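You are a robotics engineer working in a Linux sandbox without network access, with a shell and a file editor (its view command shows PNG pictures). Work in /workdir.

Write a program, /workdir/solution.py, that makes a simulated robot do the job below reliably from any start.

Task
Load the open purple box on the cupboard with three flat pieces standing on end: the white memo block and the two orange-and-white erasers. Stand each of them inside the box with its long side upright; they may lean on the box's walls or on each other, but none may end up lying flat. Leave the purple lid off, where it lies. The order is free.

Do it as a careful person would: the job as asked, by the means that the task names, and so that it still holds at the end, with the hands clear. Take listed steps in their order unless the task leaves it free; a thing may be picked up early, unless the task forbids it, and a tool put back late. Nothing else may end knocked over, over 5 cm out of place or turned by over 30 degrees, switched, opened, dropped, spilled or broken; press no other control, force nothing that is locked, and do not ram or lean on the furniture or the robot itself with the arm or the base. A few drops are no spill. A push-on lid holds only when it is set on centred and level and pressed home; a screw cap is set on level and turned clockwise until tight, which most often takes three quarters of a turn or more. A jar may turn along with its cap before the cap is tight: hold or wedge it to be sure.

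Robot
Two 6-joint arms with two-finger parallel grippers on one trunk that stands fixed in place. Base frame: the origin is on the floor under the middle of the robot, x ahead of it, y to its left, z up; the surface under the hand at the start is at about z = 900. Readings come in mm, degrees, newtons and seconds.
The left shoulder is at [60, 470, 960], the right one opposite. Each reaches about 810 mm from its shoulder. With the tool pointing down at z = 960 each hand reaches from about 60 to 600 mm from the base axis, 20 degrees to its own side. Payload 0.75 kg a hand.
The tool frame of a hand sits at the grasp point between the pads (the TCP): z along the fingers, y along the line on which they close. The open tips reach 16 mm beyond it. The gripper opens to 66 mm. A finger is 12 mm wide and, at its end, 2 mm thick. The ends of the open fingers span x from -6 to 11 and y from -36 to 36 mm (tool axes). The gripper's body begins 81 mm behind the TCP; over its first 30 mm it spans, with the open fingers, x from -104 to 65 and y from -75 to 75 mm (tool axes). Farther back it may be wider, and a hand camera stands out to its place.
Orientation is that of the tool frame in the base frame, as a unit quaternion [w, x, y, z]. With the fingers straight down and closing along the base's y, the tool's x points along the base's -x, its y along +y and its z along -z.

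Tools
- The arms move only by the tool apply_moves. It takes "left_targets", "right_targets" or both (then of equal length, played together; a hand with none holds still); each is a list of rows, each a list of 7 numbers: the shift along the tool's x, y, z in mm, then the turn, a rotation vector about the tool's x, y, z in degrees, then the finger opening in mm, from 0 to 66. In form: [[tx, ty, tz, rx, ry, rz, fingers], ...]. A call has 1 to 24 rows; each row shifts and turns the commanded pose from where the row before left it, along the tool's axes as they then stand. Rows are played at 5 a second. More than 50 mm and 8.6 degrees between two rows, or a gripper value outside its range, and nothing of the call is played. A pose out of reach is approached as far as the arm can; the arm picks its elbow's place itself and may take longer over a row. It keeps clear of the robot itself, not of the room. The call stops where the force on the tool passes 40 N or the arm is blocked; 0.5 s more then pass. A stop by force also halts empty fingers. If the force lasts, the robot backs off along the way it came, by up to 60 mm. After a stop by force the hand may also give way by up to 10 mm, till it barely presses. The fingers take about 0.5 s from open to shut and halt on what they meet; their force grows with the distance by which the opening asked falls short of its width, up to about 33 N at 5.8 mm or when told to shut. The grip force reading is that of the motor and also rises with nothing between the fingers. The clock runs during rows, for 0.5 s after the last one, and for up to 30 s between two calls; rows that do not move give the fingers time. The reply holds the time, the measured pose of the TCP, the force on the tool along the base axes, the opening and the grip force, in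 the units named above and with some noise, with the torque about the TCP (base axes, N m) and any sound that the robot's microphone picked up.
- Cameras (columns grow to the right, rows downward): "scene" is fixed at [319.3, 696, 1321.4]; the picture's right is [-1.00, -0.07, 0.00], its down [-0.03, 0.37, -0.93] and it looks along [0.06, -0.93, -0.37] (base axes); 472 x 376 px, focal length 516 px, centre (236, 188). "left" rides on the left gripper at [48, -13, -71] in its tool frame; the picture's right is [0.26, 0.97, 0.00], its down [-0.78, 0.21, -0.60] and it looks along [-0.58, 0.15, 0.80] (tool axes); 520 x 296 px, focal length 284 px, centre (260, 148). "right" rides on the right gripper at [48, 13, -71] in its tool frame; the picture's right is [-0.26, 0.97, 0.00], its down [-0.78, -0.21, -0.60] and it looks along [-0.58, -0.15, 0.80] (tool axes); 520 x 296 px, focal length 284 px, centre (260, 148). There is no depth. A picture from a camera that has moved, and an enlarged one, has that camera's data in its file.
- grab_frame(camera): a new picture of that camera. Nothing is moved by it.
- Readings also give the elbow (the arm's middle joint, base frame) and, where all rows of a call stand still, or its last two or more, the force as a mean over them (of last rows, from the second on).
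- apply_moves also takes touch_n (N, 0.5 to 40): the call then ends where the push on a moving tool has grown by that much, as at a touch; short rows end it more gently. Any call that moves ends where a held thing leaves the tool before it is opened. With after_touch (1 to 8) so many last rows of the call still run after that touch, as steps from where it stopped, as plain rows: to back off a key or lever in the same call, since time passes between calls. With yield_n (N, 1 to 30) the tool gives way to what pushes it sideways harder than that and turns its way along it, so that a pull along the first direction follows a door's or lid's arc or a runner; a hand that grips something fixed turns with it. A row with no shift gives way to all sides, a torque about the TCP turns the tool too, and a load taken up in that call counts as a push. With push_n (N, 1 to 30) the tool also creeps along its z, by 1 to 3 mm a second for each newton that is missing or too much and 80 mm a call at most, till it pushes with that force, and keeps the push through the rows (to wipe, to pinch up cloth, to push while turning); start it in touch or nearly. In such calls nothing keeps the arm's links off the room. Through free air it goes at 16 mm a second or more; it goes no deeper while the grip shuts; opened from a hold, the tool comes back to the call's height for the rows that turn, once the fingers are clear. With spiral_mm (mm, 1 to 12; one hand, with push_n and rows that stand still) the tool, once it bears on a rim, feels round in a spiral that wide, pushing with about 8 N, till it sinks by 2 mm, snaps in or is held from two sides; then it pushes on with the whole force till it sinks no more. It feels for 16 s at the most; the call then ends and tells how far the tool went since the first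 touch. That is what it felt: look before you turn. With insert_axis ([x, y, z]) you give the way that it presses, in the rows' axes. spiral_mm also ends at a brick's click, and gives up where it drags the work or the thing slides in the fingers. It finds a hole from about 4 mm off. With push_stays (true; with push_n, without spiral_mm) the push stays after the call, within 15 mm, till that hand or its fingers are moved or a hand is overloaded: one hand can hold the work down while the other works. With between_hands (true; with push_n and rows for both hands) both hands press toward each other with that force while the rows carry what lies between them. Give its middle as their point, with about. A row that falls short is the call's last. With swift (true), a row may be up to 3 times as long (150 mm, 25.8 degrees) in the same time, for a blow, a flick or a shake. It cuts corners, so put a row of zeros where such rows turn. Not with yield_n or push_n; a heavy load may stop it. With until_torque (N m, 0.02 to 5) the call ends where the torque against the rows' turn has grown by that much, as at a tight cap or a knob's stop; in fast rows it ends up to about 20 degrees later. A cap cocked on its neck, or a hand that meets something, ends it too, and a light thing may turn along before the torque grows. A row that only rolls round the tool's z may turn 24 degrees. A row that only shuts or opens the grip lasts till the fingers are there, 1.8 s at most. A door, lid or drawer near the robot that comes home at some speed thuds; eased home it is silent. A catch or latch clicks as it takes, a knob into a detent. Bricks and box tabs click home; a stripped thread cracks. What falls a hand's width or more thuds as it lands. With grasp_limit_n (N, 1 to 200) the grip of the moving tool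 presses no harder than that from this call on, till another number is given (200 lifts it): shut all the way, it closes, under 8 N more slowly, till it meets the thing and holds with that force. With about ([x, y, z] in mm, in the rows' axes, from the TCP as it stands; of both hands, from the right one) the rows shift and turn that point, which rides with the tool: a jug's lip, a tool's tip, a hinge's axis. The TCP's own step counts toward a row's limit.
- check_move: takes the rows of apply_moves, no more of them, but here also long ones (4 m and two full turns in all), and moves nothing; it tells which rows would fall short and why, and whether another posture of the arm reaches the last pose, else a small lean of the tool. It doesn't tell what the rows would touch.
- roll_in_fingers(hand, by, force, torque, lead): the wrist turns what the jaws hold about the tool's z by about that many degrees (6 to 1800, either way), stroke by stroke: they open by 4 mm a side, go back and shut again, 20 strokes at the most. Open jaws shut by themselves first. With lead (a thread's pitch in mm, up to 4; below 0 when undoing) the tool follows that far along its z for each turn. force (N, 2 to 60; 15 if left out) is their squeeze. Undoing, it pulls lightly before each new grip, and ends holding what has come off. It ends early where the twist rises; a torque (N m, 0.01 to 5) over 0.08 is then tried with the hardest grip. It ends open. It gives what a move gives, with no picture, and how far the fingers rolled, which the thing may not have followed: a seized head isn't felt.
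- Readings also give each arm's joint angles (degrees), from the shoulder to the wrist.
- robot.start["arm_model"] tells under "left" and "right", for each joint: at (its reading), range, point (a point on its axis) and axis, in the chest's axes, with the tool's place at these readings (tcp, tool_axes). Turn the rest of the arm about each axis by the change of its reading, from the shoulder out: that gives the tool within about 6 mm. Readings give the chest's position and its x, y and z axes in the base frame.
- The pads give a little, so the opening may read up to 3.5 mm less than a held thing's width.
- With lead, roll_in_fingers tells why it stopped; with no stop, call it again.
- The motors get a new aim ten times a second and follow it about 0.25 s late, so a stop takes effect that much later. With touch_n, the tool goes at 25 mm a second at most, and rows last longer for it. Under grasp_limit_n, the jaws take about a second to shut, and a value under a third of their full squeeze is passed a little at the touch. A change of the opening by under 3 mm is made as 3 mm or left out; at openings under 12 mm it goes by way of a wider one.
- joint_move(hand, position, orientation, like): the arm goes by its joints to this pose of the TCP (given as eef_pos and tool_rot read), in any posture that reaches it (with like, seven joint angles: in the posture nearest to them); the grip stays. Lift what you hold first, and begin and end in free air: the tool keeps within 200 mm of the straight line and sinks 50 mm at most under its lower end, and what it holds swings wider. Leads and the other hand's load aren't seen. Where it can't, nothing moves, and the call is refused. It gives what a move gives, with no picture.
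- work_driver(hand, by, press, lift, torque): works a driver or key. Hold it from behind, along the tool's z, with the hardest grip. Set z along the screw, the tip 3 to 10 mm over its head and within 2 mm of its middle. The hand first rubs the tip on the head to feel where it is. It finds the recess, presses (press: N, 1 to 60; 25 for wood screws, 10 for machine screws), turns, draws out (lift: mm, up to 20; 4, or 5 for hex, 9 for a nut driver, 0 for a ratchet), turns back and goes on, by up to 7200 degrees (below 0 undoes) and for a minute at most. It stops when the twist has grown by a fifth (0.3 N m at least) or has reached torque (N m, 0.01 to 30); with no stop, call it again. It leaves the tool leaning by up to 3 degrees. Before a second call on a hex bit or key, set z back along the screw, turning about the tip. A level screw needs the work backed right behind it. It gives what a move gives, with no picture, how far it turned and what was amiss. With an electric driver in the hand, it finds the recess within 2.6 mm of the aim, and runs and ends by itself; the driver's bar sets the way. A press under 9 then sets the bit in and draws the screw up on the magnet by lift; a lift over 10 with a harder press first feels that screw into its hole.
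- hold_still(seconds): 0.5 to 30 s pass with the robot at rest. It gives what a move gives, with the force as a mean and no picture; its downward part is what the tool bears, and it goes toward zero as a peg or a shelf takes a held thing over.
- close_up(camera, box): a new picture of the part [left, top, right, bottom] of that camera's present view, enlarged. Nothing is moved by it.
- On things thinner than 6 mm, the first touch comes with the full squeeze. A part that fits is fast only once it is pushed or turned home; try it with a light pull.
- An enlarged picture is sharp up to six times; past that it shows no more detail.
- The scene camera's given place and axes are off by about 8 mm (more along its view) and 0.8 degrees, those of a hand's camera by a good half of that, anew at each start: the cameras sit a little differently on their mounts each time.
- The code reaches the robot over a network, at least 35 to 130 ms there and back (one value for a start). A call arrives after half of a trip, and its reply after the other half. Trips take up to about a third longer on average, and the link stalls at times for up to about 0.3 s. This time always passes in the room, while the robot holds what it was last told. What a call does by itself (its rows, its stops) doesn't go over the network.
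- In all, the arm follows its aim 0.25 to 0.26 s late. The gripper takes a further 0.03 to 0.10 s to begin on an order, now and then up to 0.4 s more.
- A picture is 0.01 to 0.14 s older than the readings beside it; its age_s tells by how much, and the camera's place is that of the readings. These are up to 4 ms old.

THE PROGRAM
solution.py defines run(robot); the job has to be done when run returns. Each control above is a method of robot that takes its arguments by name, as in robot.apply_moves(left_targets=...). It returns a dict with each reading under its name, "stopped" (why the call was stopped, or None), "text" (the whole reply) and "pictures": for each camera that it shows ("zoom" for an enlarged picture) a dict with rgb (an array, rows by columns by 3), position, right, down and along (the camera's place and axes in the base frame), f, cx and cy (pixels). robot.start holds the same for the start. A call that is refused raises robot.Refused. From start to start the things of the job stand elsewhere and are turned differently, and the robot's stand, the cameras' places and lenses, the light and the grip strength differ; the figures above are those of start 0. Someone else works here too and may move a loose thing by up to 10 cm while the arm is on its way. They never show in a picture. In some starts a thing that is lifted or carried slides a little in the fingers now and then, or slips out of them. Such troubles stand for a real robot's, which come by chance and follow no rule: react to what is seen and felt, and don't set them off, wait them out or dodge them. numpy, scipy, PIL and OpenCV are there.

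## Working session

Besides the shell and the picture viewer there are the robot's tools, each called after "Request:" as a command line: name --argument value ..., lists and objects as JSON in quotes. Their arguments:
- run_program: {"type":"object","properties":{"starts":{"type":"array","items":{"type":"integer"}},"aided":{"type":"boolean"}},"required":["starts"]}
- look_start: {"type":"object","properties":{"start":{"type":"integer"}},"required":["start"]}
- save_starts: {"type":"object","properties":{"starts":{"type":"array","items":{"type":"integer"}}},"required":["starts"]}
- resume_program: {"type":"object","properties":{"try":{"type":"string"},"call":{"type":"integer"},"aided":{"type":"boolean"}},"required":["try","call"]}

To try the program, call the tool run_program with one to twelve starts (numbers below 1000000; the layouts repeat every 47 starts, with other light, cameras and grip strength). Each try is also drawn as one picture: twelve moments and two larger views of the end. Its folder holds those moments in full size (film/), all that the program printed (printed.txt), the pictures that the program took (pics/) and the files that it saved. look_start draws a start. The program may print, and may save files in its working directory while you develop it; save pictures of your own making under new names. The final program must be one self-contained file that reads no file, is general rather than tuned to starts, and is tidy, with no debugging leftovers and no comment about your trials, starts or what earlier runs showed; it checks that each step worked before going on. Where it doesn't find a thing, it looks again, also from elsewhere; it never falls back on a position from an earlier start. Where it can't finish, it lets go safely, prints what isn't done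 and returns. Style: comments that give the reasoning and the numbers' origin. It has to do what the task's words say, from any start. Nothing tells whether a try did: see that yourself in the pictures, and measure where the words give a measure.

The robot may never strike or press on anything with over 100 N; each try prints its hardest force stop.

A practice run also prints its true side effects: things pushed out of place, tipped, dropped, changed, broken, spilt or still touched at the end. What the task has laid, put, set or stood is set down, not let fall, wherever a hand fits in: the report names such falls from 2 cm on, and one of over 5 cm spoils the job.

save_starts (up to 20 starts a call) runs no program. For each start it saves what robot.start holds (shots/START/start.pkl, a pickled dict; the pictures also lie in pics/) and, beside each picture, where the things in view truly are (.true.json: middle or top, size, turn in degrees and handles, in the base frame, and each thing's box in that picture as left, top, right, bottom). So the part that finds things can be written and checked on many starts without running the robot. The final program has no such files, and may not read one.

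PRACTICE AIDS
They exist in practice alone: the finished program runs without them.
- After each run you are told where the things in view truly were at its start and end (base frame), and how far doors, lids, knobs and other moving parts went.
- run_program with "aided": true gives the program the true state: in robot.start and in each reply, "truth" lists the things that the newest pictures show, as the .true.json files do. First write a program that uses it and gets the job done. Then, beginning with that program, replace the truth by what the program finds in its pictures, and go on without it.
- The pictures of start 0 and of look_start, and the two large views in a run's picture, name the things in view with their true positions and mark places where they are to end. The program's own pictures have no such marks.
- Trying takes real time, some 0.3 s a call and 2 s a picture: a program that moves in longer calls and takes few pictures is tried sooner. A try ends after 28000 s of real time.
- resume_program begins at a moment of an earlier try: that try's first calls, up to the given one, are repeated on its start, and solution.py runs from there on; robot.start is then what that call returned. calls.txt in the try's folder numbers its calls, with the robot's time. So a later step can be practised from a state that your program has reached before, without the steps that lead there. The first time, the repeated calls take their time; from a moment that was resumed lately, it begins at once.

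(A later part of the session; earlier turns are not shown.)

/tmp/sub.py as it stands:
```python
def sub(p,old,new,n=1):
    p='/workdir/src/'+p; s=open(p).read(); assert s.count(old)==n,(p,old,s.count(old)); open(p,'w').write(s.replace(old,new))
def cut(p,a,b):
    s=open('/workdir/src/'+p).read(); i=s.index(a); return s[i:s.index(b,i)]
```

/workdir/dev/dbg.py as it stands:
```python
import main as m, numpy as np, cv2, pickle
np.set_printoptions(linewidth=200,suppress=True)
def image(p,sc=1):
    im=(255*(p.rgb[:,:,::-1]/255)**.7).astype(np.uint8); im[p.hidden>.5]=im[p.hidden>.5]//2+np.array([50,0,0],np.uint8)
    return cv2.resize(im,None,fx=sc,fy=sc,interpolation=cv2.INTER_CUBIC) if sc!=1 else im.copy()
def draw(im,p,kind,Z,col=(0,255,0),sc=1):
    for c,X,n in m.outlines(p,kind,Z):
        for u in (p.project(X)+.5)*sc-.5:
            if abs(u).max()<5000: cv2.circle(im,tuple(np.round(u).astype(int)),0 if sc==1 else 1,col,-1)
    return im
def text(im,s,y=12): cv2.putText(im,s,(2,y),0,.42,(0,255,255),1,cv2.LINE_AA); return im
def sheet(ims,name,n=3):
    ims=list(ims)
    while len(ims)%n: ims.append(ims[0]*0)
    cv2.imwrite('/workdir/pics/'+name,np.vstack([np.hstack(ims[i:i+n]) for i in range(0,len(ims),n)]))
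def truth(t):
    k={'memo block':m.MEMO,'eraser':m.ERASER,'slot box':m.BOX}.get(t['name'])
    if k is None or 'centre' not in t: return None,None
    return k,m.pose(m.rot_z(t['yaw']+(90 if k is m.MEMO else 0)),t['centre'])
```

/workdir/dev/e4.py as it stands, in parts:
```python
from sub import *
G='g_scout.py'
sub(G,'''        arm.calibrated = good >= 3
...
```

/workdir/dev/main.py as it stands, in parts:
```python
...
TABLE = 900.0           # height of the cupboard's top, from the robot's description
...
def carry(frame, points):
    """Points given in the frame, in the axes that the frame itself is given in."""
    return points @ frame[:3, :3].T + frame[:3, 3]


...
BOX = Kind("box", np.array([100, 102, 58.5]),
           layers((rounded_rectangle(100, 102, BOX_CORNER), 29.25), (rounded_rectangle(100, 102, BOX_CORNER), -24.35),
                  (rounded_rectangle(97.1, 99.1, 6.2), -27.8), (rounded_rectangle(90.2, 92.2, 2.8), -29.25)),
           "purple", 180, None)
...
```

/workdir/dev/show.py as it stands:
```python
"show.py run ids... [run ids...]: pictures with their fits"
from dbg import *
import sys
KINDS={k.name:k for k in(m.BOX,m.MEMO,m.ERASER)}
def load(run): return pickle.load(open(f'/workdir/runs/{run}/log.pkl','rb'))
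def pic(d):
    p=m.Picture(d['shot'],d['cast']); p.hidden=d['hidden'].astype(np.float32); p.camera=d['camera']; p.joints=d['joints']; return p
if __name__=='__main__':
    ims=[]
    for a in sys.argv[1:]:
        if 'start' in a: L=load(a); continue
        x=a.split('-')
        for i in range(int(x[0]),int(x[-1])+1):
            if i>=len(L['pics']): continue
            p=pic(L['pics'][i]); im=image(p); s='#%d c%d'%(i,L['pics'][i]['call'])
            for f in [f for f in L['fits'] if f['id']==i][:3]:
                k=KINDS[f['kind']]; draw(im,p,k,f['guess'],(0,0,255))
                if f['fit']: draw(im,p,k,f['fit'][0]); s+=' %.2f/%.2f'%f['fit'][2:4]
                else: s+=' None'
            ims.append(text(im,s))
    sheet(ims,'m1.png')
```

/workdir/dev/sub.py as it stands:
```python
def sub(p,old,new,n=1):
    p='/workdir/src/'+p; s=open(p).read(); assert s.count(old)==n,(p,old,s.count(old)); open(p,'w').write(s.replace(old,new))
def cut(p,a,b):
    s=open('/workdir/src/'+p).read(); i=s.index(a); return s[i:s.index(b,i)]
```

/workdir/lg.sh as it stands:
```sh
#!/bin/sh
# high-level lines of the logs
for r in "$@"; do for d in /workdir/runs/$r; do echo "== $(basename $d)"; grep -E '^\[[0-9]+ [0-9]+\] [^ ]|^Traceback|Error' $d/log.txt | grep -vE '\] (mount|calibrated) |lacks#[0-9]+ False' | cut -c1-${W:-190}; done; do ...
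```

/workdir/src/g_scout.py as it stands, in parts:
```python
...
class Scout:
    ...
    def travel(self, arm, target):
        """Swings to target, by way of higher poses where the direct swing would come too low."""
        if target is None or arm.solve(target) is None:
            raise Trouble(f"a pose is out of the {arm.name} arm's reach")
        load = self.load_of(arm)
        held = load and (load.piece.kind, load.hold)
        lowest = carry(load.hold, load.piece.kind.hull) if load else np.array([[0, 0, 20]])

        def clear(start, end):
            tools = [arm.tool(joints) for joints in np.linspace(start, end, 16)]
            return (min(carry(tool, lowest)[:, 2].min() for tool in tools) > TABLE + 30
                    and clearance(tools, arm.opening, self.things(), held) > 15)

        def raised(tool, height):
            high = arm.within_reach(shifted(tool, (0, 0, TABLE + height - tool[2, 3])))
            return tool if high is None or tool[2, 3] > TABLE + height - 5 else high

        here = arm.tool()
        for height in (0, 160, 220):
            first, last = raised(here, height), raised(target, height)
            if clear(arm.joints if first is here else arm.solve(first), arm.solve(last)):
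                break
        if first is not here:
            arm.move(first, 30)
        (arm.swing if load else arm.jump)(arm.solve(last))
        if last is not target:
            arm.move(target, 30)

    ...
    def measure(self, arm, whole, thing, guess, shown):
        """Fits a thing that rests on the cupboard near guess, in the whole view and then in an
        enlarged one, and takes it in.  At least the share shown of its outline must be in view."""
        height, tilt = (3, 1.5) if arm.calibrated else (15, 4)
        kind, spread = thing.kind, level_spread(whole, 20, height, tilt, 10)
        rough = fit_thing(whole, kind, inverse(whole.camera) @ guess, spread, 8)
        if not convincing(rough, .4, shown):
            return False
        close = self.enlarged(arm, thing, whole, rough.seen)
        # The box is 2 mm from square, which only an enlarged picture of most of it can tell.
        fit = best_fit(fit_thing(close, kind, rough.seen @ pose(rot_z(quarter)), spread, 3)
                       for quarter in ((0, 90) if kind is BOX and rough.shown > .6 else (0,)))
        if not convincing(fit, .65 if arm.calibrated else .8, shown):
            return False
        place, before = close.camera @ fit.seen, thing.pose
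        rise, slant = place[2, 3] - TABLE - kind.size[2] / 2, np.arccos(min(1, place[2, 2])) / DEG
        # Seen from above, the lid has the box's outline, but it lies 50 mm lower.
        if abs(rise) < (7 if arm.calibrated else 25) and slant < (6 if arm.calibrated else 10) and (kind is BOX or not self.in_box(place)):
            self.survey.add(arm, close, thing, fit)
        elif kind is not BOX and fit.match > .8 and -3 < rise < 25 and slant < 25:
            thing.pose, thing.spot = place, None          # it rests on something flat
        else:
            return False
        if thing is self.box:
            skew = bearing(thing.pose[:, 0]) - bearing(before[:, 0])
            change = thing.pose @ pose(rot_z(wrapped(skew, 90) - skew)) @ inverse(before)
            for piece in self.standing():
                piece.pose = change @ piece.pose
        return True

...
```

View /workdir/pics/m1.png

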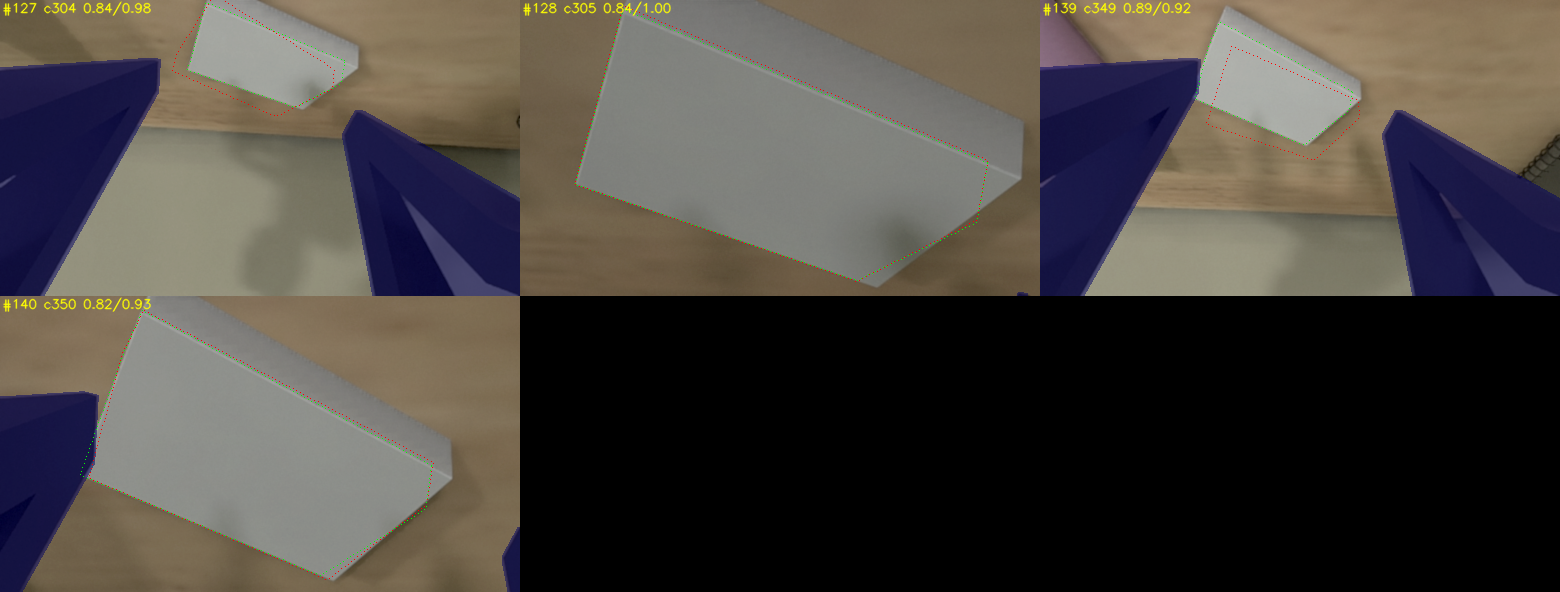

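```bash
cd /workdir/dev; cat > e5.py <<'E'
from sub import *
G='g_scout.py'
sub(G,'''        elif kind is not BOX and fit.match > .8 and -3 < rise < 25 and slant < 25:
''','''        elif kind is not BOX and fit.match > .8 and -3 < carry(place, kind.hull)[:, 2].min() - TABLE < 18 and slant < 25:
''')
sub(G,'''        lowest = carry(load.hold, load.piece.kind.hull) if load else np.array([[0, 0, 20]])
''','''        lowest = carry(load.hold, load.piece.kind.hull) if load else np.array([[0, 0, 20]])
        # A load stays above the rim of the box, which may not be where it was last seen.
        floor = TABLE + (BOX.size[2] + 15 if load else 30)
''')
sub(G,'''[:, 2].min() for tool in tools) > TABLE + 30
''','''[:, 2].min() for tool in tools) > floor
''')
E
python3 e5.py; echo "" > mode.txt; cd ..; ./build.sh; sed -n '/def travel/,/def park/p' src/g_scout.py; grep -h "swing" -B1 runs/027*/log.txt | grep -c move; grep -h "swing" runs/027*/log.txt | wc -l
```

```text
    def travel(self, arm, target):
        """Swings to target, by way of higher poses where the direct swing would come too low."""
        if target is None or arm.solve(target) is None:
            raise Trouble(f"a pose is out of the {arm.name} arm's reach")
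        load = self.load_of(arm)
        held = load and (load.piece.kind, load.hold)
        lowest = carry(load.hold, load.piece.kind.hull) if load else np.array([[0, 0, 20]])
        # A load stays above the rim of the box, which may not be where it was last seen.
        floor = TABLE + (BOX.size[2] + 15 if load else 30)

        def clear(start, end):
            tools = [arm.tool(joints) for joints in np.linspace(start, end, 16)]
            return (min(carry(tool, lowest)[:, 2].min() for tool in tools) > floor
                    and clearance(tools, arm.opening, self.things(), held) > 15)

        def raised(tool, height):
            high = arm.within_reach(shifted(tool, (0, 0, TABLE + height - tool[2, 3])))
            return tool if high is None or tool[2, 3] > TABLE + height - 5 else high

        here = arm.tool()
        for height in (0, 160, 220):
            first, last = raised(here, height), raised(target, height)
            if clear(arm.joints if first is here else arm.solve(first), arm.solve(last)):
                break
        if first is not here:
            arm.move(first, 30)
        (arm.swing if load else arm.jump)(arm.solve(last))
        if last is not target:
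            arm.move(target, 30)

    def park(self, arm):
4
28
```

```bash
cd /workdir/dev; python3 -c "
from sub import *
sub('g_scout.py','for height in (0, 160, 220):','for height in (0, 160, 220, 280):')"; cd ..; ./build.sh
```

```text
(no output)
```

Request:
run_program --starts '[20,21,22,23,24,25,26,27]'

```text
start 20: the program ran to its end; ended at 559 s after 456 calls; force stops 0; side effects: none; picture: runs/029_start20/film.png
truly, at the start (base frame, mm): memo block middle [592.0, 258.0, 907.0], turned 93.0 degrees; slot box top [396.0, 120.0, 904.0], turned 12.0 degrees; eraser middle [379.0, 265.0, 906.0], turned -7.0 degrees; eraser middle [526.0, 55.0, 906.0], turned 134.0 degrees; slot box middle [396.0, 120.0, 929.0], turned 12.0 degrees; notebook middle [580.0, 480.0, 906.0], turned 90.0 degrees; book middle [543.0, 626.0, 1017.0], turned -90.0 degrees
truly, at the end (base frame, mm): memo block middle [394.0, 125.0, 945.0], turned -168.0 degrees; eraser middle [434.0, 110.0, 935.0], turned 134.0 degrees; eraser middle [396.0, 82.0, 935.0], turned -46.0 degrees; slot box middle [396.0, 120.0, 929.0], turned 12.0 degrees; notebook middle [580.0, 480.0, 906.0], turned 90.0 degrees
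Trouble: the eraser is no longer where it was.
All three pieces were stood in the box.
done t 558.8 calls 455

start 21: the program ran to its end; ended at 476 s after 427 calls; force stops 4, the hardest at 40 N; side effects: none; picture: runs/029_start21/film.png
truly, at the start (base frame, mm): memo block middle [631.0, 312.0, 907.0], turned 101.0 degrees; eraser middle [384.0, 309.0, 906.0], turned 27.0 degrees; eraser middle [380.0, -35.0, 906.0], turned 71.0 degrees; glue stick middle [380.0, 700.0, 948.0], turned 0.0 degrees; book middle [543.0, 700.0, 1017.0], turned -90.0 degrees; book middle [543.0, 663.0, 1017.0], turned -90.0 degrees; slotted lid middle [580.0, -90.0, 904.0], turned 0.0 degrees; book middle [543.0, 626.0, 1017.0], turned -90.0 degrees; slot box middle [590.0, 42.0, 929.0], turned -25.0 degrees
truly, at the end (base frame, mm): memo block middle [597.0, 41.0, 945.0], turned -89.0 degrees; slot box top [590.0, 42.0, 904.0], turned -25.0 degrees; eraser middle [614.0, 55.0, 935.0], turned 6.0 degrees; eraser middle [632.0, 42.0, 935.0], turned 6.0 degrees; book middle [543.0, 626.0, 1017.0], turned -90.0 degrees; glue stick middle [380.0, 700.0, 948.0], turned 0.0 degrees; notebook middle [580.0, 480.0, 906.0], turned 90.0 degrees; book middle [543.0, 663.0, 1017.0], turned -90.0 degrees; book middle [543.0, 700.0, 1017.0], turned -90.0 degrees
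Trouble: the eraser is no longer where it was.
All three pieces were stood in the box.
done t 475.7 calls 427

start 22: the program ran to its end; ended at 415 s after 370 calls; force stops 0; side effects: none; picture: runs/029_start22/film.png
truly, at the start (base frame, mm): memo block middle [522.0, 185.0, 907.0], turned 113.0 degrees; slot box top [546.0, -67.0, 904.0], turned -36.0 degrees; eraser middle [544.0, 98.0, 906.0], turned -2.0 degrees; eraser middle [381.0, -260.0, 906.0], turned 143.0 degrees; glue stick middle [430.0, 550.0, 948.0], turned 0.0 degrees; book middle [593.0, 550.0, 1017.0], turned -90.0 degrees; book middle [593.0, 513.0, 1017.0], turned -90.0 degrees; slot box middle [546.0, -67.0, 929.0], turned -36.0 degrees; book middle [593.0, 476.0, 1017.0], turned -90.0 degrees; slotted lid middle [630.0, -240.0, 904.0], turned 0.0 degrees
truly, at the end (base frame, mm): memo block middle [542.0, -66.0, 945.0], turned -126.0 degrees; eraser middle [543.0, -98.0, 935.0], turned 158.0 degrees; eraser middle [582.0, -47.0, 935.0], turned -22.0 degrees; glue stick middle [430.0, 550.0, 948.0], turned 0.0 degrees; book middle [593.0, 476.0, 1017.0], turned -90.0 degrees; book middle [593.0, 513.0, 1017.0], turned -90.0 degrees; book middle [593.0, 550.0, 1017.0], turned -90.0 degrees
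Trouble: the eraser is not quite where it was.
Trouble: the right arm stopped in row 3 (right hand): the held thing left the tool; the commanded pose is now the measured one.
Trouble: the left arm stopped in row 6 (left hand): the held thing left the tool; the commanded pose is now the measured one.
All three pieces were stood in the box.
done t 414.9 calls 370

start 23: the program ran to its end; ended at 704 s after 625 calls; force stops 0; side effects: none; picture: runs/029_start23/film.png
truly, at the start (base frame, mm): memo block middle [556.0, 62.0, 907.0], turned 27.0 degrees; eraser middle [360.0, 33.0, 906.0], turned -15.0 degrees; eraser middle [369.0, -143.0, 906.0], turned -20.0 degrees; notebook middle [580.0, 280.0, 906.0], turned 90.0 degrees; slotted lid middle [580.0, -290.0, 904.0], turned 0.0 degrees; book middle [543.0, 426.0, 1017.0], turned -90.0 degrees; slot box middle [648.0, -104.0, 929.0], turned 83.0 degrees; glue stick middle [380.0, 500.0, 948.0], turned 0.0 degrees; book middle [543.0, 463.0, 1017.0], turned -90.0 degrees
truly, at the end (base frame, mm): memo block middle [682.0, -107.0, 945.0], turned 88.0 degrees; slot box top [648.0, -104.0, 904.0], turned 83.0 degrees; eraser middle [638.0, -81.0, 935.0], turned -136.0 degrees; eraser middle [646.0, -69.0, 935.0], turned -136.0 degrees; glue stick middle [380.0, 500.0, 948.0], turned 0.0 degrees; book middle [543.0, 426.0, 1017.0], turned -90.0 degrees; book middle [543.0, 463.0, 1017.0], turned -90.0 degrees; book middle [543.0, 500.0, 1017.0], turned -90.0 degrees; notebook middle [580.0, 280.0, 906.0], turned 90.0 degrees; slotted lid middle [580.0, -290.0, 904.0], turned 0.0 degrees
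truly, parts that move: right cupboard door slides from 0 (shut) to 335 (open) mm: 0 at the start, 0 to 0 on the way, 0 at the end
Trouble: there is no way into the box with the eraser as it is held.
Trouble: the eraser is no longer where it was.
Trouble: the right arm stopped in row 7 (right hand): the held thing left the tool; the commanded pose is now the measured one.
Trouble: the right arm stopped in row 6 (right hand): the held thing left the tool; the commanded pose is now the measured one.
All three pieces were stood in the box.
done t 704.5 calls 625

start 24: the program ran to its end; ended at 583 s after 493 calls; force stops 1, the hardest at 40 N; side effects: none; picture: runs/029_start24/film.png
truly, at the start (base frame, mm): memo block middle [679.0, 124.0, 907.0], turned -174.0 degrees; eraser middle [526.0, 123.0, 906.0], turned -76.0 degrees; eraser middle [451.0, -133.0, 906.0], turned -74.0 degrees; slotted lid middle [580.0, -190.0, 904.0], turned 0.0 degrees; notebook middle [580.0, 380.0, 906.0], turned 90.0 degrees; slot box middle [612.0, -25.0, 929.0], turned -10.0 degrees; book middle [543.0, 526.0, 1017.0], turned -90.0 degrees
truly, at the end (base frame, mm): memo block middle [589.0, -15.0, 945.0], turned 80.0 degrees; eraser middle [644.0, -37.0, 935.0], turned 112.0 degrees; eraser middle [614.0, 7.0, 935.0], turned 112.0 degrees; book middle [543.0, 526.0, 1017.0], turned -90.0 degrees; book middle [543.0, 563.0, 1017.0], turned -90.0 degrees; book middle [543.0, 600.0, 1017.0], turned -90.0 degrees; notebook middle [580.0, 380.0, 906.0], turned 90.0 degrees; slotted lid middle [580.0, -190.0, 904.0], turned 0.0 degrees
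truly, parts that move: right cupboard door slides from 0 (shut) to 335 (open) mm: 0 at the start, 0 to 0 on the way, 0 at the end
Trouble: the right arm stopped in row 7 (right hand): the held thing left the tool; the commanded pose is now the measured one.
Trouble: the memo block does not slide.
All three pieces were stood in the box.
done t 582.9 calls 493

start 25: the program ran to its end; ended at 413 s after 365 calls; force stops 0; side effects: none; picture: runs/029_start25/film.png
truly, at the start (base frame, mm): memo block middle [426.0, -49.0, 907.0], turned 11.0 degrees; eraser middle [345.0, 39.0, 906.0], turned 148.0 degrees; eraser middle [533.0, -158.0, 906.0], turned -152.0 degrees; slotted lid middle [580.0, -290.0, 904.0], turned 0.0 degrees; notebook middle [580.0, 280.0, 906.0], turned 90.0 degrees; slot box middle [669.0, -86.0, 929.0], turned 159.0 degrees; book middle [543.0, 426.0, 1017.0], turned -90.0 degrees
truly, at the end (base frame, mm): memo block middle [660.0, -86.0, 945.0], turned 89.0 degrees; slot box top [669.0, -86.0, 904.0], turned 159.0 degrees; eraser middle [681.0, -97.0, 935.0], turned 146.0 degrees; eraser middle [694.0, -86.0, 935.0], turned -34.0 degrees; glue stick middle [380.0, 500.0, 948.0], turned 0.0 degrees; book middle [543.0, 426.0, 1017.0], turned -90.0 degrees; book middle [543.0, 463.0, 1017.0], turned -90.0 degrees; book middle [543.0, 500.0, 1017.0], turned -90.0 degrees; slotted lid middle [580.0, -290.0, 904.0], turned 0.0 degrees; notebook middle [580.0, 280.0, 906.0], turned 90.0 degrees
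All three pieces were stood in the box.
done t 413.4 calls 365

start 26: the program ran to its end; ended at 431 s after 377 calls; force stops 1, the hardest at 40 N; side effects: none; picture: runs/029_start26/film.png
truly, at the start (base frame, mm): memo block middle [640.0, 187.0, 907.0], turned 8.0 degrees; eraser middle [479.0, 156.0, 906.0], turned 111.0 degrees; eraser middle [465.0, -161.0, 906.0], turned -76.0 degrees; glue stick middle [430.0, 550.0, 948.0], turned 0.0 degrees; slot box middle [536.0, 21.0, 929.0], turned -63.0 degrees; book middle [593.0, 550.0, 1017.0], turned -90.0 degrees; book middle [593.0, 513.0, 1017.0], turned -90.0 degrees; book middle [593.0, 476.0, 1017.0], turned -90.0 degrees; slotted lid middle [630.0, -240.0, 904.0], turned 0.0 degrees
truly, at the end (base frame, mm): memo block middle [545.0, 2.0, 945.0], turned -158.0 degrees; slot box top [536.0, 21.0, 904.0], turned -63.0 degrees; eraser middle [544.0, -14.0, 935.0], turned -41.0 degrees; eraser middle [559.0, 54.0, 935.0], turned -41.0 degrees; glue stick middle [430.0, 550.0, 948.0], turned 0.0 degrees; book middle [593.0, 476.0, 1017.0], turned -90.0 degrees; book middle [593.0, 513.0, 1017.0], turned -90.0 degrees; book middle [593.0, 550.0, 1017.0], turned -90.0 degrees; notebook middle [630.0, 330.0, 906.0], turned 90.0 degrees
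Trouble: the eraser is no longer where it was.
Trouble: the left arm stopped in row 3 (left hand): the held thing left the tool; the commanded pose is now the measured one.
All three pieces were stood in the box.
done t 430.7 calls 377

start 27: the program ran to its end; ended at 408 s after 372 calls; force stops 0; side effects: none; picture: runs/029_start27/film.png
truly, at the start (base frame, mm): memo block middle [420.0, 262.0, 907.0], turned 21.0 degrees; eraser middle [460.0, 70.0, 906.0], turned -42.0 degrees; eraser middle [463.0, -108.0, 906.0], turned -133.0 degrees; slotted lid middle [580.0, -90.0, 904.0], turned 0.0 degrees; slot box middle [669.0, 79.0, 929.0], turned 66.0 degrees
truly, at the end (base frame, mm): memo block middle [656.0, 86.0, 945.0], turned 66.0 degrees; eraser middle [668.0, 54.0, 935.0], turned -21.0 degrees; eraser middle [685.0, 95.0, 935.0], turned 158.0 degrees; notebook middle [580.0, 480.0, 906.0], turned 90.0 degrees
Trouble: the eraser is no longer where it was.
All three pieces were stood in the box.
done t 407.6 calls 372
```

```bash
cd /workdir; ls runs/029_start20; W=170 ./lg.sh '029_start2[0-3]' | grep -vE 'lowered|hold#.*True'
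```

```text
calls.txt
chart147.png
chart267.png
chart307.png
film
film.png
log.pkl
log.txt
pics
printed.txt
solution.py
== 029_start20
[147 151] PICK eraser left 1 35 cost 0.3
[154 169] LOOK FAILED #59 eraser
[154 169] TROUBLE in pick the eraser is no longer where it was
[154 169] RECOVER 
[194 226] PICK eraser left 1 40 cost 0.3
[209 252] hoist [[342.0, 323.0, 956.0], [442.0, 283.0, 956.0], [442.0, 283.0, 1036.0]] 0.0s
[232 278] let go [430.2 115.  935. ] yaw -166.3 tilt 87.1 q [87. 61.]
[241 287] PUT done 
[267 312] DRAW [522.1  60.1 905.8] yaw 134.7 tilt 0.0 -> [549.8  48.4] open 7
[281 359] drawn [549.3  49.6 906.1] yaw 132.7 tilt 0.2
[307 386] PICK eraser left -1 20 cost 1.4
[322 414] hoist [[516.0, 82.0, 1037.0]] 0.0s
[325 417] LAY [546.  132.9 919.6]
[325 417] hoist [[535.0, 141.0, 1037.0]] 0.0s
[331 425] let go [550.8 107.7 905.6] yaw 100.0 tilt 3.1 q [53. 69.]
[339 434] PICK eraser left -1 35 cost 0.3
[354 452] hoist [[545.0, 140.0, 1037.0]] 0.0s
[369 468] LOOK FAILED #146 box
[377 478] let go [390.8  83.7 937.6] yaw -71.9 tilt 87.1 q [112.  31.]
[386 487] PUT done 
[386 487] PICK memo block left 1 35 cost 0.5
[401 505] hoist [[546.0, 261.0, 960.0], [526.0, 261.0, 960.0], [526.0, 261.0, 1040.0]] 0.0s
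[426 534] let go [388.4 126.8 944.4] yaw 103.8 tilt 88.2 q [116.  35.]
[435 542] PUT done 
[445 546] standing#182 False eras None [428.2 113.6 934.5] lean 1
[451 553] inspected, unseen []
== 029_start21
[73 78] STOP time_s: 78.3
[85 94] LOOK FAILED #33 eraser
[127 133] PICK eraser left -1 35 cost 0.8
[134 156] LOOK FAILED #52 eraser
[134 156] TROUBLE in pick the eraser is no longer where it was
[134 156] RECOVER 
[149 174] PICK eraser left -1 35 cost 0.8
[166 205] hoist [[396.0, -7.0, 957.0], [456.0, 53.0, 957.0], [456.0, 53.0, 1037.0]] 0.0s
[184 223] LOOK FAILED #75 box
[192 233] let go [637.4  41.3 936.4] yaw -25.3 tilt 87.4 q [52. 34.]
[201 242] PUT done 
[201 242] PICK eraser left -1 35 cost 0.8
[216 264] hoist [[386.0, 281.0, 958.0], [466.0, 241.0, 958.0], [466.0, 241.0, 1038.0]] 0.0s
[244 294] let go [620.2  54.6 936.2] yaw -4.4 tilt 86.6 q [52. 46.]
[253 303] PUT done 
[253 303] PICK memo block left 1 30 cost 1.2
[268 319] hoist [[599.0, 305.0, 960.0], [559.0, 225.0, 960.0], [559.0, 225.0, 1040.0]] 0.0s
[291 345] let go [603.4  40.8 945.3] yaw 178.5 tilt 88.3 q [48. 55.]
[300 354] PUT done 
[308 359] standing#132 False eras None [637.4  40.6 937.5] lean 1
[309 359] standing#133 False eras None [618.   53.6 945.9] lean 2
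[316 366] standing#138 False eras 0.92/0.32 [617.7  54.8 945.6] lean 2
[321 368] standing#141 False eras 0.66/0.93 [617.6  54.8 946.2] lean 2
[326 374] standing#144 False eras 0.75/0.78 [617.1  54.7 945. ] lean 1
[333 381] standing#147 False eras 0.75/0.83 [617.7  54.3 945.5] lean 2
[339 384] standing#151 False eras None [618.4  55.3 945.4] lean 1
[346 393] standing#154 False eras 0.83/0.71 [618.   55.5 945.8] lean 2
[348 397] STOP time_s: 396.7
[349 399] STOP time_s: 398.8
[349 399] TROUBLE in send the right arm stopped in row 8 (right hand): the force on the tool passed its limit at 40 N (the readings are from after the stop); the commande
[351 400] STOP time_s: 400.5
[351 400] TROUBLE in send the right arm stopped in row 1 (right hand): the force on the tool passed its limit at 40 N (the readings are from after the stop); the commande
[418 469] inched right [ 0.2  3.4 -4.1 -0.9 -0.9  0.3]
[423 470] inspected, unseen []
== 029_start22
[74 74] LOOK FAILED #29 box
[128 124] PICK eraser right 1 35 cost 0.4
[137 142] TROUBLE in pick the eraser is not quite where it was
[137 142] RECOVER 
[139 147] PICK eraser right -1 40 cost 0.4
[156 175] hoist [[396.0, -220.0, 957.0], [456.0, -160.0, 957.0], [456.0, -160.0, 1037.0]] 0.0s
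[157 177] STOP time_s: 177.1
[157 177] TROUBLE in send the right arm stopped in row 3 (right hand): the held thing left the tool; the commanded pose is now the measured one
[157 177] RECOVER 
[164 187] PICK eraser right -1 40 cost 0.4
[179 214] hoist [[387.0, -207.0, 957.0], [467.0, -147.0, 957.0], [467.0, -147.0, 1037.0]] 0.0s
[205 244] let go [578.4 -51.9 935.6] yaw 50.3 tilt 87.0 q [59. 41.]
[214 253] PUT done 
[214 253] PICK eraser left 1 35 cost 2.3
[233 275] hoist [[508.0, 94.0, 958.0], [508.0, 74.0, 958.0], [508.0, 74.0, 1038.0]] 0.0s
[249 290] LOOK FAILED #107 box
[257 300] let go [ 537.1 -102.5  933.7] yaw -121.2 tilt 90.1 q [47. 30.]
[266 309] PUT done 
[266 309] PICK memo block left 1 30 cost 0.7
[283 326] hoist [[487.0, 166.0, 1040.0]] 0.0s
[284 328] STOP time_s: 328.0
[284 328] TROUBLE in send the left arm stopped in row 6 (left hand): the held thing left the tool; the commanded pose is now the measured one
[284 328] RECOVER 
[291 337] PICK memo block left 1 30 cost 0.7
[306 353] hoist [[475.0, 161.0, 1040.0]] 0.0s
[328 380] let go [536.6 -71.4 945.1] yaw 148.0 tilt 88.3 q [54. 29.]
[337 388] PUT done 
[342 394] standing#148 False eras 0.57/0.96 [ 537.9 -103.7  934.1] lean 1
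[344 394] standing#150 False eras None [576.8 -53.9 937.2] lean 1
[346 394] standing#152 False memo None [536.5 -71.  945.1] lean 1
[351 400] standing#155 False eras 0.76/0.86 [ 537.4 -104.2  934.2] lean 1
[360 403] standing#162 False eras 0.74/1.00 [ 537.6 -104.4  934.2] lean 1
[366 409] inspected, unseen []
== 029_start23
[122 123] PICK eraser right 1 35 cost 1.4
[137 150] hoist [[337.0, -128.0, 958.0], [417.0, -128.0, 958.0], [417.0, -128.0, 1038.0]] 0.0s
[142 155] hold#57 False 0.25/0.70 [0. 0. 0. 0. 0. 0.] at [ 438.8 -136.3 1022.4] yaw -21.5 tilt 2.4 w 20.8 
[147 167] hold#60 False None [0. 0. 0. 0. 0. 0.] at [ 607.1 -128.  1022.3] yaw -176.7 tilt 86.6 w 20.8 
[153 170] hold#64 False 0.22/0.29 [0. 0. 0. 0. 0. 0.] at [ 664.7 -116.8 1001.6] yaw -169.6 tilt 86.5 w 20.8 
[154 170] LOOK FAILED #65 box
[160 175] hold#69 False 0.28/0.52 [0. 0. 0. 0. 0. 0.] at [ 587.9  -94.  1020.7] yaw -136.9 tilt 89.9 w 20.8 
[166 179] hold#73 False 0.40/0.47 [0. 0. 0. 0. 0. 0.] at [652.4 -80.1 998.9] yaw -112.8 tilt 89.8 w 20.8 
[173 184] hold#78 False 0.45/0.41 [0. 0. 0. 0. 0. 0.] at [ 602.2 -122.8 1023.1] yaw -172.9 tilt 86.5 w 20.8 
[179 187] hold#82 False None [0. 0. 0. 0. 0. 0.] at [ 664.4 -115.4 1001.6] yaw -171.1 tilt 86.2 w 20.8 
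[180 187] LOOK FAILED #83 box
[186 192] hold#87 False 0.11/0.50 [0. 0. 0. 0. 0. 0.] at [ 589.8  -93.9 1021.4] yaw -154.0 tilt 89.6 w 20.8 
[192 195] hold#91 False None [0. 0. 0. 0. 0. 0.] at [ 651.6  -79.3 1001.5] yaw -7.9 tilt 90.3 w 20.8 
[199 200] hold#96 False None [0. 0. 0. 0. 0. 0.] at [ 603.  -118.6 1023.8] yaw 176.8 tilt 86.4 w 20.8 
[205 204] hold#100 False 0.38/0.17 [0. 0. 0. 0. 0. 0.] at [ 666.4 -118.3 1001.9] yaw -174.6 tilt 86.6 w 20.8 
[206 204] LOOK FAILED #101 box
[208 206] TROUBLE in put there is no way into the box with the eraser as it is held
[208 206] RECOVER 
[209 208] LAY [ 341.5 -130.   919.9]
[209 208] hoist [[337.0, -128.0, 958.0], [417.0, -128.0, 958.0], [417.0, -128.0, 1038.0]] 0.0s
[213 218] hold#104 False None [0. 0. 0. 0. 0. 0.] at [ 439.4 -134.9 1026.9] yaw -20.7 tilt 2.1 w 20.8 
[220 229] let go [ 366.1 -135.2  915.8] yaw -20.8 tilt 1.6 q [99. 66.]
[229 240] PICK eraser right 1 35 cost 1.9
[236 260] LOOK FAILED #109 eraser
[236 260] TROUBLE in pick the eraser is no longer where it was
[236 260] RECOVER 
[251 279] PICK eraser right 1 35 cost 1.9
[266 307] hoist [[347.0, -221.0, 957.0], [427.0, -181.0, 957.0], [427.0, -181.0, 1037.0]] 0.0s
[293 338] let go [642.7 -63.8 936.6] yaw 76.4 tilt 90.5 q [39. 53.]
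[302 347] PUT done 
[302 347] PICK eraser right 1 35 cost 2.7
[321 371] hoist [[326.0, 44.0, 958.0], [426.0, -36.0, 958.0], [426.0, -36.0, 1038.0]] 0.0s
[323 375] STOP time_s: 374.9
[323 375] TROUBLE in send the right arm stopped in row 7 (right hand): the held thing left the tool; the commanded pose is now the measured one
[323 375] RECOVER 
[363 418] PICK eraser left 1 20 cost 0.0
[382 444] hoist [[357.0, 24.0, 957.0], [417.0, 24.0, 957.0], [417.0, 24.0, 1037.0]] 0.0s
[387 449] LAY [346.8  20.  919.6]
[387 449] hoist [[344.0, 20.0, 957.0], [424.0, 40.0, 957.0], [424.0, 40.0, 1037.0]] 0.0s
[395 460] let go [369.2  19.1 906.7] yaw -1.6 tilt 0.6 q [73. 65.]
[403 469] PICK eraser right 1 35 cost 2.7
[426 496] hoist [[337.0, 21.0, 958.0], [417.0, 1.0, 958.0], [417.0, 1.0, 1038.0]] 0.0s
[429 501] STOP time_s: 500.9
[429 501] TROUBLE in send the right arm stopped in row 6 (right hand): the held thing left the tool; the commanded pose is now the measured one
[429 501] RECOVER 
[443 516] PICK eraser right 1 35 cost 2.7
[460 541] hoist [[339.0, 18.0, 958.0], [419.0, 18.0, 958.0], [419.0, 18.0, 1038.0]] 0.0s
[484 567] let go [635.3 -74.9 938.5] yaw -107.7 tilt 86.9 q [43. 54.]
[493 576] PUT done 
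[519 602] PICK memo block left -1 20 cost 0.0
[538 624] hoist [[530.0, 101.0, 1039.0]] 0.0s
[541 626] LAY [465.3  79.9 919.6]
[541 626] hoist [[466.0, 83.0, 1040.0]] 0.0s
[547 633] let go [459.9  49.2 908.2] yaw 79.6 tilt 0.2 q [62. 69.]
[555 641] PICK memo block right 1 25 cost -0.8
[572 659] hoist [[442.0, 2.0, 1040.0]] 0.0s
[588 674] LOOK FAILED #250 box
[594 682] let go [ 680.7 -100.1  945. ] yaw -166.0 tilt 88.2 q [45. 45.]
[603 690] PUT done 
[611 696] standing#261 False eras None [645.5 -58.4 930.1] lean 4
[613 696] standing#263 False eras None [635.8 -75.  930.9] lean 1
[621 699] inspected, unseen []
```

```bash
cd /workdir; W=170 ./lg.sh '029_start2[4-7]' | grep -vE 'lowered|hold#.*True'
```

```text
== 029_start24
[76 80] LOOK FAILED #29 eraser
[122 122] PICK eraser right -1 35 cost 2.5
[137 147] hoist [[460.0, -162.0, 957.0], [460.0, -122.0, 957.0], [460.0, -122.0, 1037.0]] 0.0s
[157 169] STOP time_s: 169.3
[157 169] TROUBLE in send the right arm stopped in row 1 (right hand): the force on the tool passed its limit at 40 N (the readings are from after the stop); the commande
[166 179] inched right [ 0.7 -0.3 -2.6 -0.2  0.1 -0.3]
[171 186] let go [614.2   9.5 937.2] yaw 59.8 tilt 87.2 q [32. 48.]
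[180 195] PUT done 
[206 226] PICK eraser left 1 20 cost 0.0
[221 250] hoist [[519.0, 149.0, 1036.0]] 0.0s
[224 252] LAY [471.6 130.1 919.6]
[224 252] hoist [[473.0, 132.0, 1037.0]] 0.0s
[230 260] let go [459.1 108.2 905.6] yaw -121.1 tilt 0.7 q [62. 79.]
[238 270] PICK eraser right -1 35 cost 3.0
[259 301] hoist [[437.0, 72.0, 1036.0]] 0.0s
[260 304] STOP time_s: 303.7
[260 304] TROUBLE in send the right arm stopped in row 7 (right hand): the held thing left the tool; the commanded pose is now the measured one
[260 304] RECOVER 
[270 316] PICK eraser right -1 35 cost 3.0
[287 343] hoist [[400.0, 59.0, 957.0], [420.0, 59.0, 957.0], [420.0, 59.0, 1037.0]] 0.0s
[313 374] let go [642.1 -34.4 937.3] yaw 11.0 tilt 87.0 q [29. 53.]
[322 382] PUT done 
[348 406] DRAW [679.6 127.3 907.1] yaw 96.3 tilt 0.0 -> [640.6 158.6] open 19
[368 445] TROUBLE in draw the memo block does not slide
[368 445] RECOVER 
[395 471] DRAW [675.9 128.6 906.9] yaw 96.7 tilt 0.1 -> [636.6 159.6] open 19
[411 504] drawn [608.8 181.  907.1] yaw 100.8 tilt 0.1
[411 504] PICK memo block left -1 25 cost 4.0
[430 524] hoist [[602.0, 215.0, 960.0], [582.0, 235.0, 960.0], [582.0, 235.0, 1040.0]] 0.0s
[455 552] let go [588.  -13.9 943.9] yaw -14.4 tilt 88.3 q [48. 44.]
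[463 560] standing#172 False memo 0.68/0.95 [586.4 -13.3 945. ] lean 0
[469 566] inspected, unseen []
[469 566] PUT done 
[476 568] standing#181 False eras 0.95/0.72 [612.7   6.3 938.2] lean 1
[483 574] standing#186 False eras 0.75/0.98 [612.3   7.  938.4] lean 1
[489 577] inspected, unseen []
== 029_start25
[69 76] LOOK FAILED #26 eraser
[123 129] PICK eraser right -1 35 cost 2.9
[138 148] hoist [[503.0, -178.0, 1037.0]] 0.0s
[161 174] let go [693.7 -91.6 936.2] yaw -175.3 tilt 90.3 q [36. 42.]
[170 182] PUT done 
[196 211] PICK eraser left -1 20 cost 0.0
[215 239] hoist [[322.0, 50.0, 957.0], [422.0, 90.0, 957.0], [422.0, 90.0, 1037.0]] 0.0s
[220 244] LAY [351.6  70.1 919.6]
[220 244] hoist [[353.0, 72.0, 957.0], [453.0, 112.0, 957.0], [453.0, 112.0, 1037.0]] 0.0s
[229 260] let go [338.8  48.8 906.6] yaw 59.4 tilt 1.0 q [83. 66.]
[237 269] PICK eraser right 1 35 cost 3.8
[256 295] hoist [[322.0, 22.0, 958.0], [442.0, 42.0, 958.0], [442.0, 42.0, 1038.0]] 0.0s
[281 326] let go [ 681.7 -101.9  938.6] yaw -134.4 tilt 86.8 q [46. 37.]
[290 335] PUT done 
[290 335] PICK memo block right 1 30 cost 1.9
[305 353] hoist [[431.0, -89.0, 960.0], [451.0, -89.0, 960.0], [451.0, -89.0, 1040.0]] 0.0s
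[335 388] let go [660.3 -91.7 945. ] yaw -174.6 tilt 88.5 q [43. 49.]
[344 397] PUT done 
[350 403] standing#143 False eras None [693.3 -89.8 932.4] lean 1
[353 403] standing#146 False eras 0.86/0.66 [ 679.5 -101.8  933.7] lean 1
[361 407] inspected, unseen []
== 029_start26
[128 131] PICK eraser left -1 35 cost 0.2
[137 151] LOOK FAILED #52 eraser
[137 151] TROUBLE in pick the eraser is no longer where it was
[137 151] RECOVER 
[143 159] PICK eraser left -1 35 cost 0.2
[160 187] hoist [[378.0, 155.0, 957.0], [538.0, 215.0, 957.0], [538.0, 215.0, 1037.0]] 0.0s
[177 208] LOOK FAILED #72 box
[183 216] let go [547.7 -14.4 935. ] yaw -65.7 tilt 86.8 q [65. 31.]
[192 224] PUT done 
[192 224] PICK eraser right -1 35 cost 1.6
[211 251] hoist [[475.0, -190.0, 957.0], [495.0, -170.0, 957.0], [495.0, -170.0, 1037.0]] 0.0s
[238 282] let go [564.2  54.8 936.6] yaw 28.0 tilt 87.1 q [45. 39.]
[247 290] PUT done 
[247 290] PICK memo block left -1 40 cost 0.5
[264 308] hoist [[637.0, 229.0, 959.0], [597.0, 209.0, 959.0], [597.0, 209.0, 1039.0]] 0.0s
[265 310] STOP time_s: 310.5
[265 310] TROUBLE in send the left arm stopped in row 3 (left hand): the held thing left the tool; the commanded pose is now the measured one
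[265 310] RECOVER 
[272 319] PICK memo block left -1 35 cost -0.9
[291 339] hoist [[633.0, 238.0, 959.0], [593.0, 218.0, 959.0], [593.0, 218.0, 1039.0]] 0.0s
[314 365] let go [547.6   2.6 945.5] yaw -73.8 tilt 88.6 q [64. 38.]
[323 374] PUT done 
[330 377] standing#138 False eras 0.89/1.00 [544.6 -10.8 938.2] lean 1
[337 383] standing#143 False eras 0.56/0.90 [545.5 -11.6 939.2] lean 1
[342 389] standing#146 False eras 0.74/0.82 [544.9 -11.6 939.3] lean 1
[343 392] STOP time_s: 391.5
[348 401] standing#149 False eras 0.68/0.92 [545.4 -11.6 939.2] lean 1
[353 407] standing#152 False eras 0.84/0.92 [545.  -11.5 939. ] lean 1
[360 415] standing#155 False eras 0.89/0.88 [544.9 -11.7 938.9] lean 1
[365 418] standing#158 False eras 0.65/0.89 [544.9 -11.1 939.2] lean 1
[373 425] inspected, unseen []
== 029_start27
[114 112] PICK eraser left 1 30 cost 2.2
[123 127] LOOK FAILED #46 eraser
[123 127] TROUBLE in pick the eraser is no longer where it was
[123 127] RECOVER 
[129 134] PICK eraser left 1 35 cost 2.3
[146 155] hoist [[497.0, 148.0, 1037.0]] 0.0s
[169 180] let go [665.4  56.6 934.8] yaw -38.4 tilt 90.3 q [51. 27.]
[178 189] PUT done 
[204 217] PICK eraser right -1 20 cost 0.0
[221 239] hoist [[443.0, -125.0, 957.0], [443.0, -45.0, 957.0], [443.0, -45.0, 1037.0]] 0.0s
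[226 245] LAY [442.2 -85.1 919.6]
[226 245] hoist [[440.0, -83.0, 957.0], [380.0, -63.0, 957.0], [380.0, -63.0, 1037.0]] 0.1s
[234 258] let go [457.8 -98.  905.4] yaw 140.6 tilt 0.6 q [56. 83.]
[242 267] PICK eraser left -1 35 cost 3.1
[261 290] hoist [[434.0, -78.0, 956.0], [434.0, -18.0, 956.0], [434.0, -18.0, 1036.0]] 0.0s
[285 317] let go [680.9  96.6 935.3] yaw 173.8 tilt 91.0 q [48. 37.]
[294 326] PUT done 
[294 326] PICK memo block left 1 30 cost 1.2
[309 345] hoist [[427.0, 232.0, 1040.0]] 0.0s
[331 376] let go [654.1  87.3 946.3] yaw 160.5 tilt 88.2 q [63. 21.]
[340 384] standing#139 False memo None [652.4  87.8 945.1] lean 0
[346 390] inspected, unseen []
[346 390] PUT done 
[353 393] standing#148 False eras 0.88/0.62 [680.   96.8 936.9] lean 1
[355 393] standing#150 False eras None [665.4  54.9 933.7] lean 2
[360 399] standing#153 False eras 0.81/0.81 [680.5  97.4 936.8] lean 1
[368 402] inspected, unseen []
```

```bash
cd /workdir; grep -E '^\[(12[2-9]|13[0-9]|14[0-2]|21[3-9]|22[0-9]|23[0-6]) ' runs/029_start23/log.txt | cut -c1-200; cd dev; python3 show.py 029_start23 53-57 59-60 104-106
```

```text
[122 123] PICK eraser right 1 35 cost 1.4
[124 141]   jump right [ 303.8 -116.1  986.4] q [ 70.  14.  93. -35.  77.  99.] dq [-0.   0.  -0.   0.3 -0.1  0.2]
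[125 142]   grip right 38.0 38.0 0.0
[127 142]  seen#49 right eraser 0.90/1.00 spot 3 dc 1.1 [ 366.4 -139.6  905.7] yaw -20.2 tilt 0.2 d [-0.5  0.1 -0.1]
[128 145]   move right [ 336.9 -128.8  937.2] err [ 1.3  0.8  0.4  0.2  0.1 -0.5] q [ 65.  17.  98. -37.  68. 101.] F [-0.2, 2.5, 5.9]
[128 145]   settle right [ 1.3  0.8  0.4  0.2  0.1 -0.5]
[130 145]  seen#51 right eraser 0.85/1.00 spot 3 dc 1.1 [ 366.5 -139.6  905.5] yaw -20.4 tilt 0.2 d [ 0.   0.  -0.2]
[131 147]   move right [ 341.3 -130.3  919.3] err [-1.2  0.4 -0.  -0.2  0.1  0.1] q [ 65.  19. 100. -39.  65. 102.] F [-0.5, 1.8, 5.2]
[131 147]   settle right [-1.2  0.4 -0.  -0.2  0.1  0.1]
[133 147]  seen#53 right eraser 0.83/1.00 spot 3 dc 1.7 [ 366.5 -139.3  905.8] yaw -20.2 tilt 0.4 d [0.  0.4 0.3]
[134 148]   grip right 0 20.8 25.1
[136 148] hold#55 True 0.97/0.63 [ 1.6  0.9 -2.9  0.5  0.6  0.5] at [ 364.  -137.4  907.3] yaw -20.9 tilt 1.0 w 20.8 
[137 150]   move right [ 337.2 -128.4  937.5] err [-1.9  2.1  2.   0.3  0.4  0.2] q [ 65.  17.  98. -36.  68.  99.] F [0.3, -0.6, -8.9]
[137 150] hoist [[337.0, -128.0, 958.0], [417.0, -128.0, 958.0], [417.0, -128.0, 1038.0]] 0.0s
[138 151]   move right [ 337.2 -128.4  957.5] err [-1.2  1.1 -1.2  0.3  0.5  0.3] q [ 65.  16.  96. -36.  70.  97.] F [-0.4, 0.7, -8.8]
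[139 153]   move right [ 417.2 -128.4  957.5] err [-0.6  1.1  0.3  0.   0.1  0. ] q [ 56.  23.  85. -36.  68.  88.] F [-8.9, -11.9, -0.5]
[140 155]   move right [ 417.2 -128.4 1037.5] err [-1.3  0.1 -2.8 -0.   0.5 -0.6] q [ 56.  20.  74. -33.  80.  80.] F [0.4, 1.1, -8.6]
[142 155] hold#57 False 0.25/0.70 [0. 0. 0. 0. 0. 0.] at [ 438.8 -136.3 1022.4] yaw -21.5 tilt 2.4 w 20.8 
[213 218] hold#104 False None [0. 0. 0. 0. 0. 0.] at [ 439.4 -134.9 1026.9] yaw -20.7 tilt 2.1 w 20.8 
[214 220]   move right [ 417.2 -128.4  957.5] err [-2.2  0.5 -3.7 -0.4  0.4  0.1] q [ 56.  23.  86. -36.  68.  88.] F [0.7, 3.0, 4.9]
[215 222]   move right [ 337.2 -128.4  957.5] err [ 0.8  0.7  0.   0.6 -0.3 -0. ] q [ 65.  15.  96. -36.  70.  98.] F [7.3, 13.8, -3.0]
[216 223]   move right [ 337.2 -128.4  937.5] err [-0.5  1.3  0.3  0.2  0.2  0.2] q [ 65.  17.  98. -37.  67. 100.] F [1.3, 1.4, 6.4]
[217 224]   move right [ 339.  -129.1  929.9] err [-0.5 -0.8  0.2 -0.2  0.1 -0.1] q [ 65.  18.  99. -37.  67. 100.] F [-0.9, 3.0, 5.6]
[217 224]   settle right [-0.5 -0.8  0.2 -0.2  0.1 -0.1]
[218 226]   move right [ 341.5 -130.   917.9] err [ 1.2  1.3  9.6  0.3 -0.9  0.4] q [ 65.  18.  99. -39.  65. 101.] F [-3.4, 0.7, 15.7]
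[219 228]   move right [ 341.5 -130.   914.9] err [ 2.4  1.6 12.2  0.7 -1.3  0.4] q [ 65.  18.  99. -39.  65. 102.] F [-1.4, 3.2, 18.8]
[220 229]   move right [ 341.5 -130.   924.1] err [ 1.4  2.4  3.7  0.4 -0.5  0.1] q [ 65.  18.  99. -38.  66. 101.] F [-4.8, -9.8, 0.7]
[220 229] lowered [ 1.4  2.4  7.9  0.4 -0.5  0.1]
[220 229] let go [ 366.1 -135.2  915.8] yaw -20.8 tilt 1.6 q [99. 66.]
[221 231]   grip right 38.0 38.0 0.1
[222 232]   move right [ 337.2 -128.4  937.5] err [ 1.3  2.9  4.7  0.6 -0.1  0. ] q [ 65.  17.  97. -37.  68.  99.] F [1.1, -0.2, -8.6]
[223 235]   move right [ 338.5 -125.6 1060. ] err [-0.2  0.6 -0.6 -0.2 -0.1  0.1] q [ 65.  12.  82. -34.  85.  87.] F [0.8, 0.5, -8.2]
[224 236]   grip right 66.0 66.0 0.0
[226 238]   jump right [ 303.9 -116.7  986. ] q [ 70.  14.  93. -35.  77.  99.] dq [ 0.1  0.   0.4 -0.3 -0.2  0.5]
[228 238]  seen#106 right eraser 0.98/1.00 spot 4 dc 0.1 [ 372.2 -138.2  905.8] yaw -20.5 tilt 0.1 d [ 6.1 -3.   0. ]
[229 240]   move right [ 303.9 -116.7 1060. ] err [-1.3 -1.6  1.5  0.1  0.1 -0.1] q [ 70.  11.  83. -34.  88.  91.] F [1.1, 1.1, -7.3]
[229 240] PICK eraser right 1 35 cost 1.9
[231 256]   jump right [ 309.8 -115.7  985.8] q [ 70.  14.  93. -36.  77.  99.] dq [-0.1  0.   0.3 -0.2 -0.1  0.3]
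[232 258]   grip right 38.0 38.0 0.1
[234 258]  seen#108 right eraser 0.93/1.00 spot 4 dc 1.8 [ 371.8 -138.1  905.9] yaw -20.6 tilt 0.4 d [-0.4  0.1  0.1]
[235 260]   move right [ 342.3 -127.1  937.4] err [-1.3 -0.3 -0.1 -0.3  0.1  0.1] q [ 65.  18.  97. -37.  68. 100.] F [-0.9, 1.9, 6.0]
[235 260]   settle right [-1.3 -0.3 -0.1 -0.3  0.1  0.1]
[236 260] LOOK FAILED #109 eraser
[236 260] TROUBLE in pick the eraser is no longer where it was
[236 260] RECOVER 
```

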